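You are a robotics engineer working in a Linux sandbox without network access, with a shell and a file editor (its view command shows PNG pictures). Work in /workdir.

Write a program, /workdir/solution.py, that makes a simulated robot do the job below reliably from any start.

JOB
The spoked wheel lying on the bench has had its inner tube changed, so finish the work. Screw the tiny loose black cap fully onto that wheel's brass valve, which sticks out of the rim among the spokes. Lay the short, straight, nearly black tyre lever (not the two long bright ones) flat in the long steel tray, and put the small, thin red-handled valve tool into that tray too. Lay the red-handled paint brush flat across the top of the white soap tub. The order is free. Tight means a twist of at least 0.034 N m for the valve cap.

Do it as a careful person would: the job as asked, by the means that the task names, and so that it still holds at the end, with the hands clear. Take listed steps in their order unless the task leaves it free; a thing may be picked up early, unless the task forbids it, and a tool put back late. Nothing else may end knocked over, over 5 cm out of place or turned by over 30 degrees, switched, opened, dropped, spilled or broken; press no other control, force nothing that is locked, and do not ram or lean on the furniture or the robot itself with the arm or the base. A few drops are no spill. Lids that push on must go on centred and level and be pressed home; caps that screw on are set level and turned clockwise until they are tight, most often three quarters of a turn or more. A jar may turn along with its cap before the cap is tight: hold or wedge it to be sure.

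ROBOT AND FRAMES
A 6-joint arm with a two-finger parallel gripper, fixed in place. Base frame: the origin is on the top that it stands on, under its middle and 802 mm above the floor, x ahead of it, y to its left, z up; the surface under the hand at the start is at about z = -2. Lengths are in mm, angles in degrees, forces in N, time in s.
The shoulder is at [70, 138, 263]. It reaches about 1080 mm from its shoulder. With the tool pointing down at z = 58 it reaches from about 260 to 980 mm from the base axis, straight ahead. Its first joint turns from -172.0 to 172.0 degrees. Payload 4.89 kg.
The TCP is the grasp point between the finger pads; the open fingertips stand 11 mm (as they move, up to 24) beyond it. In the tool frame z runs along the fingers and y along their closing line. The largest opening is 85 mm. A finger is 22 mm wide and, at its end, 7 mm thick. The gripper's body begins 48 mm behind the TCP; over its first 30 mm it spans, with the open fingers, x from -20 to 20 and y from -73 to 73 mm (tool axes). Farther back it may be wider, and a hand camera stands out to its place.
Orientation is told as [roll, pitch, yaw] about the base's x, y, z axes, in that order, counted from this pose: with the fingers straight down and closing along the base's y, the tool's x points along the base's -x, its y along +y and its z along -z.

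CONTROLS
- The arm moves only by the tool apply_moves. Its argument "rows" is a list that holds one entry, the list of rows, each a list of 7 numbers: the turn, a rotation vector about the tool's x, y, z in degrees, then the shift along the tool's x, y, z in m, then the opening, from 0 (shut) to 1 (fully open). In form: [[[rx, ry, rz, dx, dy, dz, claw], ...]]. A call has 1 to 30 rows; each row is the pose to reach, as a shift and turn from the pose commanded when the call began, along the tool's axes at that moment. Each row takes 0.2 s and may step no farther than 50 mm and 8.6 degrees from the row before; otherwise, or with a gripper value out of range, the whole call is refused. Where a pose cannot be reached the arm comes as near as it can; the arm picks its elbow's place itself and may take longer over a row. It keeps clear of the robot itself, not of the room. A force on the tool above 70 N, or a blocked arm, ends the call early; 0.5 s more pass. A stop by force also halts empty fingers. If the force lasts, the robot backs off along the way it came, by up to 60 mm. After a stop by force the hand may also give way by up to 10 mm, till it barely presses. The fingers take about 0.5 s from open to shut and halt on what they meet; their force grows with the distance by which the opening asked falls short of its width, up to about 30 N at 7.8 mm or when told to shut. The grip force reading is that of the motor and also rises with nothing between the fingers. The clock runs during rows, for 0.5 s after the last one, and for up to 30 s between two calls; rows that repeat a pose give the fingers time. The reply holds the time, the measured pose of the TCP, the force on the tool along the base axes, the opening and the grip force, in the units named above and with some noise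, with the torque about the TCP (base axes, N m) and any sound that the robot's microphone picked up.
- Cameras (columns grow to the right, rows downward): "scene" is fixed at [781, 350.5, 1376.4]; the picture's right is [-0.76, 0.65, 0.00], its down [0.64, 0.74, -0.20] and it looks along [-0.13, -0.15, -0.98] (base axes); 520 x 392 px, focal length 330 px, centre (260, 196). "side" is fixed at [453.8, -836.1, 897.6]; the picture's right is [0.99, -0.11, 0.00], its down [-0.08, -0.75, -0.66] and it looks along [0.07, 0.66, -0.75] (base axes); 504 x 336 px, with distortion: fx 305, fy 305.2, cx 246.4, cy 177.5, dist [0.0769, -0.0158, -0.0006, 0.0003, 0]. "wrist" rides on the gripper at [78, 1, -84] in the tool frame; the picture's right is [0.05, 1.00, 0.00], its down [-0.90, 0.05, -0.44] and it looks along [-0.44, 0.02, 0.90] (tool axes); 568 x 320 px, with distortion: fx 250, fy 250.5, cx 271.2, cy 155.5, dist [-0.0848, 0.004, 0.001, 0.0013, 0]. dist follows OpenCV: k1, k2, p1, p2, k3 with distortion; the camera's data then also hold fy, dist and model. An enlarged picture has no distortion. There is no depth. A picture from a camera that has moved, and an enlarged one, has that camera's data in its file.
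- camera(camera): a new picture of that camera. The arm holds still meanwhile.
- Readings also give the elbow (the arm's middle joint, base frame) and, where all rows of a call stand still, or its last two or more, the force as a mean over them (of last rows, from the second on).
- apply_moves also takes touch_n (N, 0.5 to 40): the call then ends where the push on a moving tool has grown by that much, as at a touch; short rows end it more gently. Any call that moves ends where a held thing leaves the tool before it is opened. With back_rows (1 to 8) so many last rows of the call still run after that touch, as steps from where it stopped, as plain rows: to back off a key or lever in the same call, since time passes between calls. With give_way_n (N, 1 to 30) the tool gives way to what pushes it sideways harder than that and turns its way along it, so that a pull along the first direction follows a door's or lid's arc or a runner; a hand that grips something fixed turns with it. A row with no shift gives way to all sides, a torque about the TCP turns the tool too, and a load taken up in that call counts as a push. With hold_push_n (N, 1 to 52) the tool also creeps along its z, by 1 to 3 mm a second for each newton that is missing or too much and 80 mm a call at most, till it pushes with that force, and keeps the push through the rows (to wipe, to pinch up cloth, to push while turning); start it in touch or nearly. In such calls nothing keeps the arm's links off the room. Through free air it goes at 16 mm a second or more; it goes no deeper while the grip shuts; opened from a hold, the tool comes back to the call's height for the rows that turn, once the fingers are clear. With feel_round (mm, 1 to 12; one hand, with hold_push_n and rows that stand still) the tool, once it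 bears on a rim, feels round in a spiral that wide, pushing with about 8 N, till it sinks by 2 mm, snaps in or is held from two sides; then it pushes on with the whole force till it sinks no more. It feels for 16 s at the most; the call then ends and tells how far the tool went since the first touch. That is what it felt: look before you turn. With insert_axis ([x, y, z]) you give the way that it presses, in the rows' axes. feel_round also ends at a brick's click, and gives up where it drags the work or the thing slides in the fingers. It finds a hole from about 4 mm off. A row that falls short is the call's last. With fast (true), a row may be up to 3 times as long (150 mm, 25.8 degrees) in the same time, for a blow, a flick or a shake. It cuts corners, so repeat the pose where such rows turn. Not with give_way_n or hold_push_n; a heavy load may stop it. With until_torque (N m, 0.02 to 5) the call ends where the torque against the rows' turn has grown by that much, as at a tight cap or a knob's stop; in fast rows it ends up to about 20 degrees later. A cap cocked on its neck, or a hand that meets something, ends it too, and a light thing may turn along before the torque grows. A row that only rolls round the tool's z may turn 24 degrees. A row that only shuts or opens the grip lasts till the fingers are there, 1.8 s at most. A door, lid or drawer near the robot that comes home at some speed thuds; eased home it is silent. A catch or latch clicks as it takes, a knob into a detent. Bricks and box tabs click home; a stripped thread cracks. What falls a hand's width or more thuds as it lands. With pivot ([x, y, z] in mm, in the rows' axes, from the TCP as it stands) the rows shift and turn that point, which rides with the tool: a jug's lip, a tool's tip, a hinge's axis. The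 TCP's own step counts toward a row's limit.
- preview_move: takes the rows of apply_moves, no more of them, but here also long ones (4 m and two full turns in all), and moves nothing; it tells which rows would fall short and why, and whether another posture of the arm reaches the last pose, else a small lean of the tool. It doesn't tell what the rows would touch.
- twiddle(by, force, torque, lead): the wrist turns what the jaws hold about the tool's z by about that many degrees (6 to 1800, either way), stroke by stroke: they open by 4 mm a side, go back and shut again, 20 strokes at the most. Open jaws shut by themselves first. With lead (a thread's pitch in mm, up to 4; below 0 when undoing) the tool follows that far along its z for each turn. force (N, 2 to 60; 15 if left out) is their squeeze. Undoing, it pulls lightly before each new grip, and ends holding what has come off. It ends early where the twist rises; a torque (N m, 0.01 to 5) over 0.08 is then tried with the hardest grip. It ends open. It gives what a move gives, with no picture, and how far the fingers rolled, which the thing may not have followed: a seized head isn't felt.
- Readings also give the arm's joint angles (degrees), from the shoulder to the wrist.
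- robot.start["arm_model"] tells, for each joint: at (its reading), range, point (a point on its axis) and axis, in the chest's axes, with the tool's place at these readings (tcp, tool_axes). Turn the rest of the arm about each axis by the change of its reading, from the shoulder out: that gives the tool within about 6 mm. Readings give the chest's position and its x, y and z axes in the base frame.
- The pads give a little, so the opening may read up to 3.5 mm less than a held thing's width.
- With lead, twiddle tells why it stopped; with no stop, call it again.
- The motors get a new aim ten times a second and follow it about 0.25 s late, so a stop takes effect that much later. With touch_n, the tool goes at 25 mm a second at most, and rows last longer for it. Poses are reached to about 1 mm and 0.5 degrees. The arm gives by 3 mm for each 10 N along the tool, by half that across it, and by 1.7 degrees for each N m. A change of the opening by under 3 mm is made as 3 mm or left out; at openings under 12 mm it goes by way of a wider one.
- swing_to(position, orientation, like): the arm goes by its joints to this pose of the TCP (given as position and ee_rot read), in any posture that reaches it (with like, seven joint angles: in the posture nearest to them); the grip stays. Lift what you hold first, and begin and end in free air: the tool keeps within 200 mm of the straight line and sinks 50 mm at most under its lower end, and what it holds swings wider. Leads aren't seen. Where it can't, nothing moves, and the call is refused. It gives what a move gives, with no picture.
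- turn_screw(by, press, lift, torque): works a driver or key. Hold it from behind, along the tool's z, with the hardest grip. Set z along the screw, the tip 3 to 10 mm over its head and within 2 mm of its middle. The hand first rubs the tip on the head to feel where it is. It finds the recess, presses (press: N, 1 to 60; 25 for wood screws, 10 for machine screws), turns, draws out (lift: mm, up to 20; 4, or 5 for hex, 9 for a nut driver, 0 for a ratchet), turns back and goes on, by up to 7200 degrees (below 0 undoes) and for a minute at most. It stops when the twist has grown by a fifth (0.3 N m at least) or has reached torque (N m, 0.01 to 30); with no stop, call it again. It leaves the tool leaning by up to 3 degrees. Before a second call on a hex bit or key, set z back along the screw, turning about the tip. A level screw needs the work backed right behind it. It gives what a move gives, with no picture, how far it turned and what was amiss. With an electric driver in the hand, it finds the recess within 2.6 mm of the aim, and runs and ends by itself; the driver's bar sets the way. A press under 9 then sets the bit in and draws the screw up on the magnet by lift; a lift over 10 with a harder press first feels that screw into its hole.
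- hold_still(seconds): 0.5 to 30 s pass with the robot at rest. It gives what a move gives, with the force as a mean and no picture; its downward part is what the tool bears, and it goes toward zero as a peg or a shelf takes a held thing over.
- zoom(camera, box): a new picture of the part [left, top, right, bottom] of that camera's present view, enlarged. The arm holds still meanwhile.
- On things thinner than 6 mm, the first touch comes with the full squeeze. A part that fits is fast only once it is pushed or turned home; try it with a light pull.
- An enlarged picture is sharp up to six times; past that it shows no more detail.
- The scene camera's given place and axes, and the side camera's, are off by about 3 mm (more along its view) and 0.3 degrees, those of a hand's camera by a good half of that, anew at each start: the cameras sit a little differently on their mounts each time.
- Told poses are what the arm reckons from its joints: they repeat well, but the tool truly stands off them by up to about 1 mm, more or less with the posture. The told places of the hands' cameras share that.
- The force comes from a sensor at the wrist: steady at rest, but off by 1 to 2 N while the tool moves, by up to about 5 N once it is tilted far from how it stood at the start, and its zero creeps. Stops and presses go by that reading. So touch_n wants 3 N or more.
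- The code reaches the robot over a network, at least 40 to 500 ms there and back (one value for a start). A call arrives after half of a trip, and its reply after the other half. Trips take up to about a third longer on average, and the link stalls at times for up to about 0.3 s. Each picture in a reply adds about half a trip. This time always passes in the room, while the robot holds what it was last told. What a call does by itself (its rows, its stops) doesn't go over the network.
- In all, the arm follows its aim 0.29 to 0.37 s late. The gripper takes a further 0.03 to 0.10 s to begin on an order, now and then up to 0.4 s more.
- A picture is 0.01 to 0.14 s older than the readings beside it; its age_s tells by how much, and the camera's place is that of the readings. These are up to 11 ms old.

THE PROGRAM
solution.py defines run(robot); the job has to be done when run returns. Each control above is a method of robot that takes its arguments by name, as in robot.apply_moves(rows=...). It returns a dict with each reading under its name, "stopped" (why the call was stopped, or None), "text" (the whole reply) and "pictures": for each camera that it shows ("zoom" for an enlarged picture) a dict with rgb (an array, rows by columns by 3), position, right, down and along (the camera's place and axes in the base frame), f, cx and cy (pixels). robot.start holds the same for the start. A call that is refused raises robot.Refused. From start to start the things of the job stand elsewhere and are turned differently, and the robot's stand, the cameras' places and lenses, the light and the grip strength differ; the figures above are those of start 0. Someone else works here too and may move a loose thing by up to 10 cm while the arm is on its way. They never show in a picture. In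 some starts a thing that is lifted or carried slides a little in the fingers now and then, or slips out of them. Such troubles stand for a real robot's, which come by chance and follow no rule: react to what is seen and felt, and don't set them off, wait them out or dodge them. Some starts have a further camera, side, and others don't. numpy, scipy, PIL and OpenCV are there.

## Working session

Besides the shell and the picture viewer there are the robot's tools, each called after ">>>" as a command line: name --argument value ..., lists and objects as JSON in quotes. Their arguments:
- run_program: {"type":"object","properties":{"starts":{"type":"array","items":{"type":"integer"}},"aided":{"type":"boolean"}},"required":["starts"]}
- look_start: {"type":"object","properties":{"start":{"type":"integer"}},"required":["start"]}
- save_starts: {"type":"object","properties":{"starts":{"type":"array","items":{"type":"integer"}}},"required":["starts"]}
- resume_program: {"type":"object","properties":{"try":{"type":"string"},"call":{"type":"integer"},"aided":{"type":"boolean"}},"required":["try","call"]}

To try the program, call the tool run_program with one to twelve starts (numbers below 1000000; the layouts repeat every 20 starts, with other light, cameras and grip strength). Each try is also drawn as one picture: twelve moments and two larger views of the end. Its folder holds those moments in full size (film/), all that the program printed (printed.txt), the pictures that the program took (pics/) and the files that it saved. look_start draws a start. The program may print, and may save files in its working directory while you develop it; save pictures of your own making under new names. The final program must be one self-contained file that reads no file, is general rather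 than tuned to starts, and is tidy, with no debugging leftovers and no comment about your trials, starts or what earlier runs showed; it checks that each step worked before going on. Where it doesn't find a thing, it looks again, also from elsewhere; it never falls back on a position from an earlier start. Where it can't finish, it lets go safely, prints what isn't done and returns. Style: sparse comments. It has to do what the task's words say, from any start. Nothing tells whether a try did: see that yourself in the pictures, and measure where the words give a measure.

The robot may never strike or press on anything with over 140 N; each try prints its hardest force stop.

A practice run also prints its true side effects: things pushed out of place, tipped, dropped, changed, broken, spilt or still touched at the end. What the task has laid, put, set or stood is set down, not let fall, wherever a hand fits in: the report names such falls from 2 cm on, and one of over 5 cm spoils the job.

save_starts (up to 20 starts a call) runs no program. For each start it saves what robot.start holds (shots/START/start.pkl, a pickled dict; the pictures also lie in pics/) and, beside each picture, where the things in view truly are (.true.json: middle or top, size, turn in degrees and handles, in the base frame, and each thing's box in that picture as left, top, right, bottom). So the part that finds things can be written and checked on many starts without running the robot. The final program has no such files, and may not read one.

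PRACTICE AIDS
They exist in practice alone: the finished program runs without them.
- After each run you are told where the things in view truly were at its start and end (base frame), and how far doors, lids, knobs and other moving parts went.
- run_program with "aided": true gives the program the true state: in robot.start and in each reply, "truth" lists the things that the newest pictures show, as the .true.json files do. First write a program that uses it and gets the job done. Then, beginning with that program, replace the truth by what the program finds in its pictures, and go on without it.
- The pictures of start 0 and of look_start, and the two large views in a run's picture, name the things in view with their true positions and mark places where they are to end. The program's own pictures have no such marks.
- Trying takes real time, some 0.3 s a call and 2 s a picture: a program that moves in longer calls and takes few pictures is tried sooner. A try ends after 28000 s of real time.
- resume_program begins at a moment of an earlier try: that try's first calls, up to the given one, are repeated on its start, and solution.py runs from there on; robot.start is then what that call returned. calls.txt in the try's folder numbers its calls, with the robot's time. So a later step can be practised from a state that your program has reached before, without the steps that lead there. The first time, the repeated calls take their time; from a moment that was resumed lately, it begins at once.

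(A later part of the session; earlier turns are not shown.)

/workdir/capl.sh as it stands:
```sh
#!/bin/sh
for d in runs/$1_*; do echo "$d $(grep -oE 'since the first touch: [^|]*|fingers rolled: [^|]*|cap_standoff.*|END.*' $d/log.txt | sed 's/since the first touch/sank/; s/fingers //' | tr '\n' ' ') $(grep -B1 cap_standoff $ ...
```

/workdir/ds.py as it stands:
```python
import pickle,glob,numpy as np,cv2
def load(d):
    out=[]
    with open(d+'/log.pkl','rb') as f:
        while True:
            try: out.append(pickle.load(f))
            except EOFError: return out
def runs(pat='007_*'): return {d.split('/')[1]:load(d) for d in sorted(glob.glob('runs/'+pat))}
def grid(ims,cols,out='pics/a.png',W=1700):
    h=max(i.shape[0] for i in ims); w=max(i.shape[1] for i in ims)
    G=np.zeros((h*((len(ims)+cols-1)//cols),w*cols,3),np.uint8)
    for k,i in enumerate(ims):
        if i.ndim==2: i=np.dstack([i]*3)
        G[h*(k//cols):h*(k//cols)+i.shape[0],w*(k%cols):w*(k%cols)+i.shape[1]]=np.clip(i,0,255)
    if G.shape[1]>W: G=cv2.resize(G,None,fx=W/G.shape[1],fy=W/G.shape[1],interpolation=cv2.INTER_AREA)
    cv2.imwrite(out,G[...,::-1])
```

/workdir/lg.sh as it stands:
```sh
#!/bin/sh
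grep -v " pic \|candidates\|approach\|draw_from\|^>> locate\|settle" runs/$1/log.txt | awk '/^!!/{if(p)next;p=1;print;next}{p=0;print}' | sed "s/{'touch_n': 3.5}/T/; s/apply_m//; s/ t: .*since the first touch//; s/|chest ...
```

>>> run_program --starts '[71,72,73,74]'

```text
start 71: the program ran to its end; ended at 413 s after 172 calls; force stops 0; side effects: none; picture: runs/017_start71/film.png
truly, at the start (base frame, mm): worn tyre lever middle [628.0, 65.0, 112.0], turned 48.0 degrees; steel tray top [1024.0, 290.0, 2.0], turned 52.0 degrees; rear wheel middle [494.0, -84.0, 72.0], turned 48.0 degrees; red valve tool middle [877.0, -84.0, 4.0], turned -122.0 degrees; long steel tray middle [1024.0, 290.0, 23.0], turned 52.0 degrees; soap brush middle [932.0, 498.0, 6.0], turned -149.0 degrees; tyre soap tub middle [319.0, 285.0, 15.0], turned -57.0 degrees; twelfth length of the rear tyre bead middle [633.0, -270.0, 96.0], turned to -0.0 degrees (shut 0.0, open 85.0); sprocket nut middle [496.0, -123.0, 125.0], turned 48.0 degrees; thirteenth length of the rear tyre bead middle [694.0, -203.0, 96.0], turned to -0.0 degrees (shut 0.0, open 85.0); eleventh length of the rear tyre bead middle [551.0, -309.0, 96.0], turned to -0.0 degrees (shut 0.0, open 85.0); sprocket nut middle [533.0, -82.0, 125.0], turned 48.0 degrees; rear sprocket middle [494.0, -84.0, 118.0], turned 48.0 degrees; fourteenth length of the rear tyre bead middle [724.0, -118.0, 96.0], turned to -0.0 degrees (shut 0.0, open 85.0); sprocket nut middle [455.0, -86.0, 125.0], turned 48.0 degrees; tenth length of the rear tyre bead middle [460.0, -314.0, 96.0], turned to -0.0 degrees (shut 0.0, open 85.0)
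truly, at the end (base frame, mm): worn tyre lever middle [970.0, 261.0, 12.0], turned 52.0 degrees; steel tray top [1024.0, 290.0, 2.0], turned 52.0 degrees; rear wheel middle [494.0, -84.0, 72.0], turned 48.0 degrees; red valve tool middle [980.0, 239.0, 14.0], turned 54.0 degrees; long steel tray middle [1024.0, 290.0, 23.0], turned 52.0 degrees; soap brush middle [324.0, 281.0, 40.0], turned 154.0 degrees; tyre soap tub middle [319.0, 285.0, 15.0], turned -57.0 degrees; impact wrench direction switch middle [477.0, 497.0, 165.0], slid to 0.0 (shut 0.0, open 8.0); cordless impact wrench middle [483.0, 501.0, 142.0], turned 0.0 degrees; impact wrench trigger middle [507.0, 501.0, 153.0], slid to -0.0 (shut 0.0, open 7.0); impact socket middle [583.0, 501.0, 200.0], turned to -0.0 degrees (shut 0.0, open 360.0); third length of the rear tyre bead middle [437.0, 142.0, 96.0], turned to -0.0 degrees (shut 0.0, open 85.0); fourth length of the rear tyre bead middle [355.0, 103.0, 96.0], turned to -0.0 degrees (shut 0.0, open 85.0); second length of the rear tyre bead middle [528.0, 146.0, 96.0], turned to -0.0 degrees (shut 0.0, open 85.0); battery pack middle [473.0, 501.0, 25.0], turned 0.0 degrees; fifth length of the rear tyre bead middle [294.0, 35.0, 96.0], turned to -0.0 degrees (shut 0.0, open 85.0)
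truly, parts that move: twelfth length of the rear tyre bead turns from 0 (shut) to 85 (open) degrees: -0 at the start, -0 to -0 on the way, -0 at the end; thirteenth length of the rear tyre bead turns from 0 (shut) to 85 (open) degrees: -0 at the start, -0 to -0 on the way, -0 at the end; eleventh length of the rear tyre bead turns from 0 (shut) to 85 (open) degrees: -0 at the start, -0 to -0 on the way, -0 at the end; fourteenth length of the rear tyre bead turns from 0 (shut) to 85 (open) degrees: -0 at the start, -0 to -0 on the way, -0 at the end; tenth length of the rear tyre bead turns from 0 (shut) to 85 (open) degrees: -0 at the start, -0 to -0 on the way, -0 at the end; ninth length of the rear tyre bead turns from 0 (shut) to 85 (open) degrees: -0 at the start, -0 to -0 on the way, -0 at the end; eighth length of the rear tyre bead turns from 0 (shut) to 85 (open) degrees: -0 at the start, -0 to -0 on the way, -0 at the end; seventh length of the rear tyre bead turns from 0 (shut) to 85 (open) degrees: -0 at the start, -0 to -0 on the way, -0 at the end
All done.

start 72: the program ran to its end; ended at 404 s after 170 calls; force stops 0; side effects: none; picture: runs/017_start72/film.png
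truly, at the start (base frame, mm): worn tyre lever middle [485.0, 396.0, 108.0], turned 86.0 degrees; steel tray top [680.0, 780.0, -1.0], turned 77.0 degrees; rear wheel middle [470.0, 197.0, 68.0], turned 86.0 degrees; red valve tool middle [681.0, 490.0, 1.0], turned 177.0 degrees; long steel tray middle [680.0, 780.0, 20.0], turned 77.0 degrees; soap brush middle [410.0, 853.0, 3.0], turned 86.0 degrees; tyre soap tub middle [192.0, 515.0, 12.0], turned 96.0 degrees; sprocket nut middle [445.0, 226.0, 121.0], turned 86.0 degrees; sprocket nut middle [441.0, 171.0, 121.0], turned 86.0 degrees; sprocket nut middle [500.0, 222.0, 121.0], turned 86.0 degrees; rear sprocket middle [470.0, 197.0, 113.0], turned 86.0 degrees; sprocket nut middle [496.0, 167.0, 121.0], turned 86.0 degrees; third length of the rear tyre bead middle [287.0, 340.0, 91.0], turned to -0.0 degrees (shut 0.0, open 85.0); second length of the rear tyre bead middle [356.0, 399.0, 91.0], turned to -0.0 degrees (shut 0.0, open 85.0); fourth length of the rear tyre bead middle [246.0, 259.0, 91.0], turned to -0.0 degrees (shut 0.0, open 85.0); first length of the rear tyre bead middle [442.0, 427.0, 91.0], turned to -0.0 degrees (shut 0.0, open 85.0)
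truly, at the end (base frame, mm): worn tyre lever middle [642.0, 728.0, 10.0], turned 78.0 degrees; steel tray top [680.0, 780.0, -1.0], turned 77.0 degrees; rear wheel middle [470.0, 196.0, 68.0], turned 86.0 degrees; red valve tool middle [667.0, 714.0, 11.0], turned 87.0 degrees; long steel tray middle [680.0, 780.0, 20.0], turned 77.0 degrees; soap brush middle [192.0, 509.0, 37.0], turned 96.0 degrees; tyre soap tub middle [192.0, 515.0, 12.0], turned 96.0 degrees; cordless impact wrench middle [6.0, 596.0, 139.0], turned 112.0 degrees; impact socket middle [-32.0, 689.0, 197.0], turned to -0.0 degrees (shut 0.0, open 360.0); third length of the rear tyre bead middle [287.0, 340.0, 91.0], turned to -0.0 degrees (shut 0.0, open 85.0); second length of the rear tyre bead middle [356.0, 399.0, 91.0], turned to -0.0 degrees (shut 0.0, open 85.0); fourth length of the rear tyre bead middle [246.0, 259.0, 91.0], turned to -0.0 degrees (shut 0.0, open 85.0); battery pack middle [10.0, 587.0, 22.0], turned 112.0 degrees; first length of the rear tyre bead middle [442.0, 427.0, 91.0], turned to -0.0 degrees (shut 0.0, open 85.0); fifth length of the rear tyre bead middle [240.0, 168.0, 91.0], turned to -0.0 degrees (shut 0.0, open 85.0)
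truly, parts that move: third length of the rear tyre bead turns from 0 (shut) to 85 (open) degrees: -0 at the start, -0 to -0 on the way, -0 at the end; second length of the rear tyre bead turns from 0 (shut) to 85 (open) degrees: -0 at the start, -0 to -0 on the way, -0 at the end; fourth length of the rear tyre bead turns from 0 (shut) to 85 (open) degrees: -0 at the start, -0 to -0 on the way, -0 at the end; first length of the rear tyre bead turns from 0 (shut) to 85 (open) degrees: -0 at the start, -0 to -0 on the way, -0 at the end; ninth length of the rear tyre bead turns from 0 (shut) to 85 (open) degrees: -0 at the start, -0 to -0 on the way, -0 at the end; eighth length of the rear tyre bead turns from 0 (shut) to 85 (open) degrees: -0 at the start, -0 to -0 on the way, -0 at the end; tenth length of the rear tyre bead turns from 0 (shut) to 85 (open) degrees: -0 at the start, -0 to -0 on the way, -0 at the end; seventh length of the rear tyre bead turns from 0 (shut) to 85 (open) degrees: -0 at the start, -0 to -0 on the way, -0 at the end
All done.

start 73: the program ran to its end; ended at 470 s after 199 calls; force stops 0; side effects: none; picture: runs/017_start73/film.png
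truly, at the start (base frame, mm): worn tyre lever middle [627.0, -39.0, 110.0], turned 39.0 degrees; steel tray top [1042.0, 58.0, -1.0], turned -151.0 degrees; rear wheel middle [470.0, -165.0, 70.0], turned 39.0 degrees; red valve tool middle [821.0, -228.0, 1.0], turned -115.0 degrees; long steel tray middle [1042.0, 58.0, 20.0], turned -151.0 degrees; soap brush middle [769.0, 240.0, 4.0], turned -117.0 degrees; tyre soap tub middle [400.0, 292.0, 13.0], turned -54.0 degrees; cordless impact wrench middle [528.0, 355.0, 139.0], turned 75.0 degrees; impact socket middle [555.0, 452.0, 198.0], turned to -0.0 degrees (shut 0.0, open 360.0); battery pack middle [526.0, 345.0, 22.0], turned 75.0 degrees; third length of the rear tyre bead middle [449.0, 66.0, 93.0], turned to -0.0 degrees (shut 0.0, open 85.0); second length of the rear tyre bead middle [540.0, 57.0, 93.0], turned to -0.0 degrees (shut 0.0, open 85.0); fourth length of the rear tyre bead middle [362.0, 41.0, 93.0], turned to -0.0 degrees (shut 0.0, open 85.0); first length of the rear tyre bead middle [619.0, 13.0, 93.0], turned to -0.0 degrees (shut 0.0, open 85.0); battery pack middle [674.0, 538.0, 68.0], turned 39.0 degrees; battery charger middle [690.0, 519.0, 18.0], turned 39.0 degrees
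truly, at the end (base frame, mm): worn tyre lever middle [1004.0, 3.0, 14.0], turned 28.0 degrees; steel tray top [1042.0, 58.0, -1.0], turned -151.0 degrees; rear wheel middle [470.0, -165.0, 70.0], turned 39.0 degrees; red valve tool middle [1017.0, 40.0, 5.0], turned -149.0 degrees; long steel tray middle [1042.0, 58.0, 20.0], turned -151.0 degrees; soap brush middle [402.0, 286.0, 38.0], turned 125.0 degrees; tyre soap tub middle [400.0, 292.0, 13.0], turned -54.0 degrees; cordless impact wrench middle [528.0, 355.0, 139.0], turned 75.0 degrees; impact socket middle [555.0, 452.0, 198.0], turned to -0.0 degrees (shut 0.0, open 360.0); third length of the rear tyre bead middle [449.0, 66.0, 93.0], turned to -0.0 degrees (shut 0.0, open 85.0); second length of the rear tyre bead middle [540.0, 56.0, 93.0], turned to -0.0 degrees (shut 0.0, open 85.0); fourth length of the rear tyre bead middle [362.0, 41.0, 93.0], turned to -0.0 degrees (shut 0.0, open 85.0); battery pack middle [526.0, 345.0, 22.0], turned 75.0 degrees; first length of the rear tyre bead middle [619.0, 13.0, 93.0], turned to -0.0 degrees (shut 0.0, open 85.0); fifth length of the rear tyre bead middle [292.0, -16.0, 93.0], turned to -0.0 degrees (shut 0.0, open 85.0)
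truly, parts that move: impact socket turns from 0 (shut) to 360 (open) degrees: -0 at the start, -0 to -0 on the way, -0 at the end; third length of the rear tyre bead turns from 0 (shut) to 85 (open) degrees: -0 at the start, -0 to -0 on the way, -0 at the end; second length of the rear tyre bead turns from 0 (shut) to 85 (open) degrees: -0 at the start, -0 to -0 on the way, -0 at the end; fourth length of the rear tyre bead turns from 0 (shut) to 85 (open) degrees: -0 at the start, -0 to -0 on the way, -0 at the end; first length of the rear tyre bead turns from 0 (shut) to 85 (open) degrees: -0 at the start, -0 to -0 on the way, -0 at the end; ninth length of the rear tyre bead turns from 0 (shut) to 85 (open) degrees: -0 at the start, -0 to -0 on the way, -0 at the end; eighth length of the rear tyre bead turns from 0 (shut) to 85 (open) degrees: -0 at the start, -0 to -0 on the way, -0 at the end; tenth length of the rear tyre bead turns from 0 (shut) to 85 (open) degrees: -0 at the start, -0 to -0 on the way, -0 at the end
Trouble: the valve tool does not lie as it should.
All done.

start 74: the program ran to its end; ended at 400 s after 166 calls; force stops 0; side effects: none; picture: runs/017_start74/film.png
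truly, at the start (base frame, mm): worn tyre lever middle [462.0, 349.0, 112.0], turned 89.0 degrees; steel tray top [637.0, 735.0, 4.0], turned 83.0 degrees; rear wheel middle [459.0, 149.0, 72.0], turned 89.0 degrees; red valve tool middle [672.0, 444.0, 6.0], turned -175.0 degrees; long steel tray middle [637.0, 735.0, 25.0], turned 83.0 degrees; soap brush middle [357.0, 800.0, 8.0], turned 89.0 degrees; tyre soap tub middle [144.0, 451.0, 17.0], turned 107.0 degrees; sprocket nut middle [486.0, 121.0, 125.0], turned 89.0 degrees; sprocket nut middle [487.0, 176.0, 125.0], turned 89.0 degrees; rear sprocket middle [459.0, 149.0, 118.0], turned 89.0 degrees; sprocket nut middle [431.0, 122.0, 125.0], turned 89.0 degrees; sprocket nut middle [432.0, 177.0, 125.0], turned 89.0 degrees; eleventh length of the rear tyre bead middle [651.0, 17.0, 96.0], turned to -0.0 degrees (shut 0.0, open 85.0); twelfth length of the rear tyre bead middle [686.0, 101.0, 96.0], turned to -0.0 degrees (shut 0.0, open 85.0); tenth length of the rear tyre bead middle [586.0, -46.0, 96.0], turned to -0.0 degrees (shut 0.0, open 85.0); thirteenth length of the rear tyre bead middle [688.0, 191.0, 96.0], turned to -0.0 degrees (shut 0.0, open 85.0)
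truly, at the end (base frame, mm): worn tyre lever middle [610.0, 711.0, 16.0], turned 83.0 degrees; steel tray top [637.0, 735.0, 4.0], turned 83.0 degrees; rear wheel middle [459.0, 149.0, 72.0], turned 89.0 degrees; red valve tool middle [631.0, 670.0, 16.0], turned 83.0 degrees; long steel tray middle [637.0, 735.0, 25.0], turned 83.0 degrees; soap brush middle [148.0, 444.0, 42.0], turned 107.0 degrees; tyre soap tub middle [144.0, 452.0, 17.0], turned 107.0 degrees; impact wrench direction switch middle [12.0, 577.0, 167.0], slid to 0.0 (shut 0.0, open 8.0); cordless impact wrench middle [11.0, 584.0, 144.0], turned 64.0 degrees; impact socket middle [55.0, 675.0, 202.0], turned to -0.0 degrees (shut 0.0, open 360.0); impact wrench trigger middle [21.0, 606.0, 155.0], slid to -0.0 (shut 0.0, open 7.0); second length of the rear tyre bead middle [332.0, 344.0, 96.0], turned to -0.0 degrees (shut 0.0, open 85.0); third length of the rear tyre bead middle [267.0, 281.0, 96.0], turned to -0.0 degrees (shut 0.0, open 85.0); first length of the rear tyre bead middle [417.0, 378.0, 96.0], turned to -0.0 degrees (shut 0.0, open 85.0); fourth length of the rear tyre bead middle [232.0, 197.0, 96.0], turned to -0.0 degrees (shut 0.0, open 85.0); battery pack middle [6.0, 575.0, 27.0], turned 64.0 degrees
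truly, parts that move: eleventh length of the rear tyre bead turns from 0 (shut) to 85 (open) degrees: -0 at the start, -0 to -0 on the way, -0 at the end; twelfth length of the rear tyre bead turns from 0 (shut) to 85 (open) degrees: -0 at the start, -0 to -0 on the way, -0 at the end; tenth length of the rear tyre bead turns from 0 (shut) to 85 (open) degrees: -0 at the start, -0 to -0 on the way, -0 at the end; thirteenth length of the rear tyre bead turns from 0 (shut) to 85 (open) degrees: -0 at the start, -0 to -0 on the way, -0 at the end; eighth length of the rear tyre bead turns from 0 (shut) to 85 (open) degrees: -0 at the start, -0 to -0 on the way, -0 at the end; ninth length of the rear tyre bead turns from 0 (shut) to 85 (open) degrees: -0 at the start, -0 to -0 on the way, -0 at the end; seventh length of the rear tyre bead turns from 0 (shut) to 85 (open) degrees: -0 at the start, -0 to -0 on the way, -0 at the end; sixth length of the rear tyre bead turns from 0 (shut) to 85 (open) degrees: -0 at the start, -0 to -0 on the way, -0 at the end
All done.
```

```bash
cd /workdir && ./capl.sh 017 | cut -c1-120; for s in 71 72 73 74; do grep -B2 -h "look_again" runs/017_start$s/log.txt | grep -v "look_again\|^--" | tr -s ' ' | sed 's/sight (.*) ->/S/; s/ 0. \]/]/' | tr '\n' ' '; echo; done;  ./lg.sh 017_start73 | awk '/lay \(valve tool/{p=1} p' | head -26 | cut -c1-130;  python -c "
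from t0 import *
L=load('runs/017_start73')
ims=[l['pic']['rgb'] for l in L if 'lies_right' in l['stack']][:9]
grid(ims,3)"
```

```text
runs/017_start71 sank: [-0.2, 0.0, 0.0] rolled: 646.0 rolled: 1.0 cap_standoff () -> -0.09 END cpu 13 calls [172, 53] va
runs/017_start72 sank: [-0.1, -0.1, 0.0] rolled: 658.0 rolled: 1.0 cap_standoff () -> -0.13 END cpu 15 calls [170, 53] v
runs/017_start73 sank: [-0.1, -0.1, 0.0] rolled: 651.0 rolled: 1.0 cap_standoff () -> -0.69 END cpu 16 calls [199, 60] v
runs/017_start74 sank: [-1.6, 0.1, -4.5] rolled: 652.0 rolled: 0.0 cap_standoff () -> 0.72 END cpu 14 calls [166, 51] va
 fit tray1 -> (0.47, [1023.7 289.2 -2.7 51.6])  S [1023.7 289.2 -2.7 51.6]  fit tray1 -> (0.82, [1021.9 288.1 -2.7 52.3])  S [1021.9 288.1 -2.7 52.3]  fit tray1 -> (0.52, [1025.8 289.1 -2.7 51.5])  S [1025.8 289.1 -2.7 51.5]  fit tray1 -> (0.78, [1023.1 287.5 -2.7 52.1])  S [1023.1 287.6 -2.7 52.1]  settle (soap tub, (., .)) -> True  examine (soap tub, [317.9 283.7 -2.7 32.3]) -> True 
 settle (tray, (., .)) -> True  examine (tray, [677.6 778.5 -6.5 77.7]) -> True  fit tray1 -> (0.91, [678.3 779.7 -6.5 77.5])  S [678.3 779.7 -6.5 77.5]  fit tray1 -> (0.62, [678.1 781.1 -6.5 77.6])  S [678.1 781.1 -6.5 77.6]  fit tray1 -> (0.54, [677.9 779.2 -6.5 77.3])  S [678. 779.3 -6.5 77.3]  fit soap tub1 -> (0.64, [191.9 513.1 -6.5 5.9])  S [191.9 513.1 -6.5 5.9] 
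 fit tray1 -> (0.48, [1041.2 57.4 -4.8 208.9])  S [1041.2 57.4 -4.8 208.9]  fit tray1 -> (0.83, [1040.9 56.6 -4.8 208.8])  S [1040.9 56.6 -4.8 208.8]  fit tray1 -> (0.57, [1039.4 56.3 -4.8 209.4])  S [1039.4 56.3 -4.8 209.4]  fit tray1 -> (0.61, [1038.3 56.2 -4.8 208.7])  S [1038.3 56.2 -4.8 208.7]  fit tray1 -> (0.45, [1037.8 56.1 -4.8 208.8])  S [1037.8 56.1 -4.8 208.8]  fit tray1 -> (0.65, [1039.7 56.3 -4.8 208.9])  S [1039.7 56.3 -4.8 208.9]  fit soap tub1 -> (0.92, [397.3 290.3 -4.8 35.8])  S [397.3 290.3 -4.8 35.8] 
 fit tray1 -> (0.49, [637. 733.3 0.4 83.2])  S [637. 733.3 0.4 83.2]  fit tray1 -> (0.77, [638.2 736.1 0.4 83.3])  S [638.2 736.1 0.4 83.3]  fit tray1 -> (0.48, [636.7 733.8 0.4 82.8])  S [636.7 733.8 0.4 82.8]  fit tray1 -> (0.69, [636. 735.2 0.4 83.2])  S [636. 735.2 0.4 83.2]  fit soap tub1 -> (0.87, [147.5 452.5 0.4 16.7])  S [147.5 452.5 0.4 16.6] 
>> lay (valve tool, tray)
 #118 22 [1004.0, 16.1, 145.9] [-0.2, -15.2, 19.1] F [0.1, -0.1, 0.3] o 12.0 
 fit tray1 -> (0.57, [1039.4 56.3 -4.8 209.4 0. ])
 sight (tray, .) -> [1039.4 56.3 -4.8 209.4 0. ]
 look_again (tray, H[1004.3 40.8 115.3] z[ 24 8 -97]) -> None
 #120 4 [1004.2, 40.5, 115.8] [-0.2, -15.3, 19.2] F [0.5, -0.1, 1.0] o 12.0 
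 #121 14 T [1004.5, 40.2, 47.9] [0.2, -15.2, 18.7] F [1.2, -0.8, 3.1] o 12.0 
 #122 22 T [1004.7, 40.8, 32.3] [0.0, -15.1, 18.8] F [0.8, 0.5, 2.5] o 12.0 STOP row 17: touch 
 #123 10 T [1004.2, 40.9, 32.1] [0.0, -15.2, 18.8] F [0.5, 0.0, 1.8] o 12.0 STOP row 4: touch 
 lower (H[1004.3 40.8 35.3] z[ 24 8 -97]) -> -3.20
 #124 3 [1004.2, 40.8, 32.0] [0.0, -15.2, 18.8] F [0.7, -0.1, 0.7] o 20.4 
 #125 6 [1004.0, 40.8, 51.5] [0.0, -15.2, 18.8] F [0.8, 0.5, 0.6] o 20.4 
 #126 5 [1004.0, 40.8, 111.9] [0.0, -15.2, 18.8] F [0.2, 0.1, 0.6] o 20.4 
 #127 3 [1004.1, 41.0, 112.3] [-0.1, -14.8, 18.8] F [0.6, 0.3, 0.7] o 85.2 
 release ([1005.8 41.3 9.2 198.9 0. ]) -> None
 #128 1 [1003.7, 47.7, 126.7] [-4.3, -14.1, 19.9] F [0.2, 0.1, 0.6] o 85.2 
 #130 11 [1055.1, 71.8, 136.2] [25.4, -16.3, -57.1] F [0.1, 0.3, 1.1] o 85.2 
 fit valve tool2 -> (0.44, [1012.8 46.5 17.8 209.7 28.9])
 fit valve tool2 -> (0.44, [1012.8 46.5 17.8 209.7 28.9])
 #132 1 [1055.1, 71.7, 136.1] [25.4, -16.4, -57.0] F [-0.3, 0.4, 1.6] o 85.2 
 fit tray1 -> (0.61, [1038.3 56.2 -4.8 208.7 0. ])
 sight (tray, .) -> [1038.3 56.2 -4.8 208.7 0. ]
 look_again (tray, H[1054.7 71.7 136.2] z[ 50 2 -87]) -> None
 lies_right (valve tool, tray) -> False
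!! put_away the valve tool does not lie as it should
>> recover ()
```

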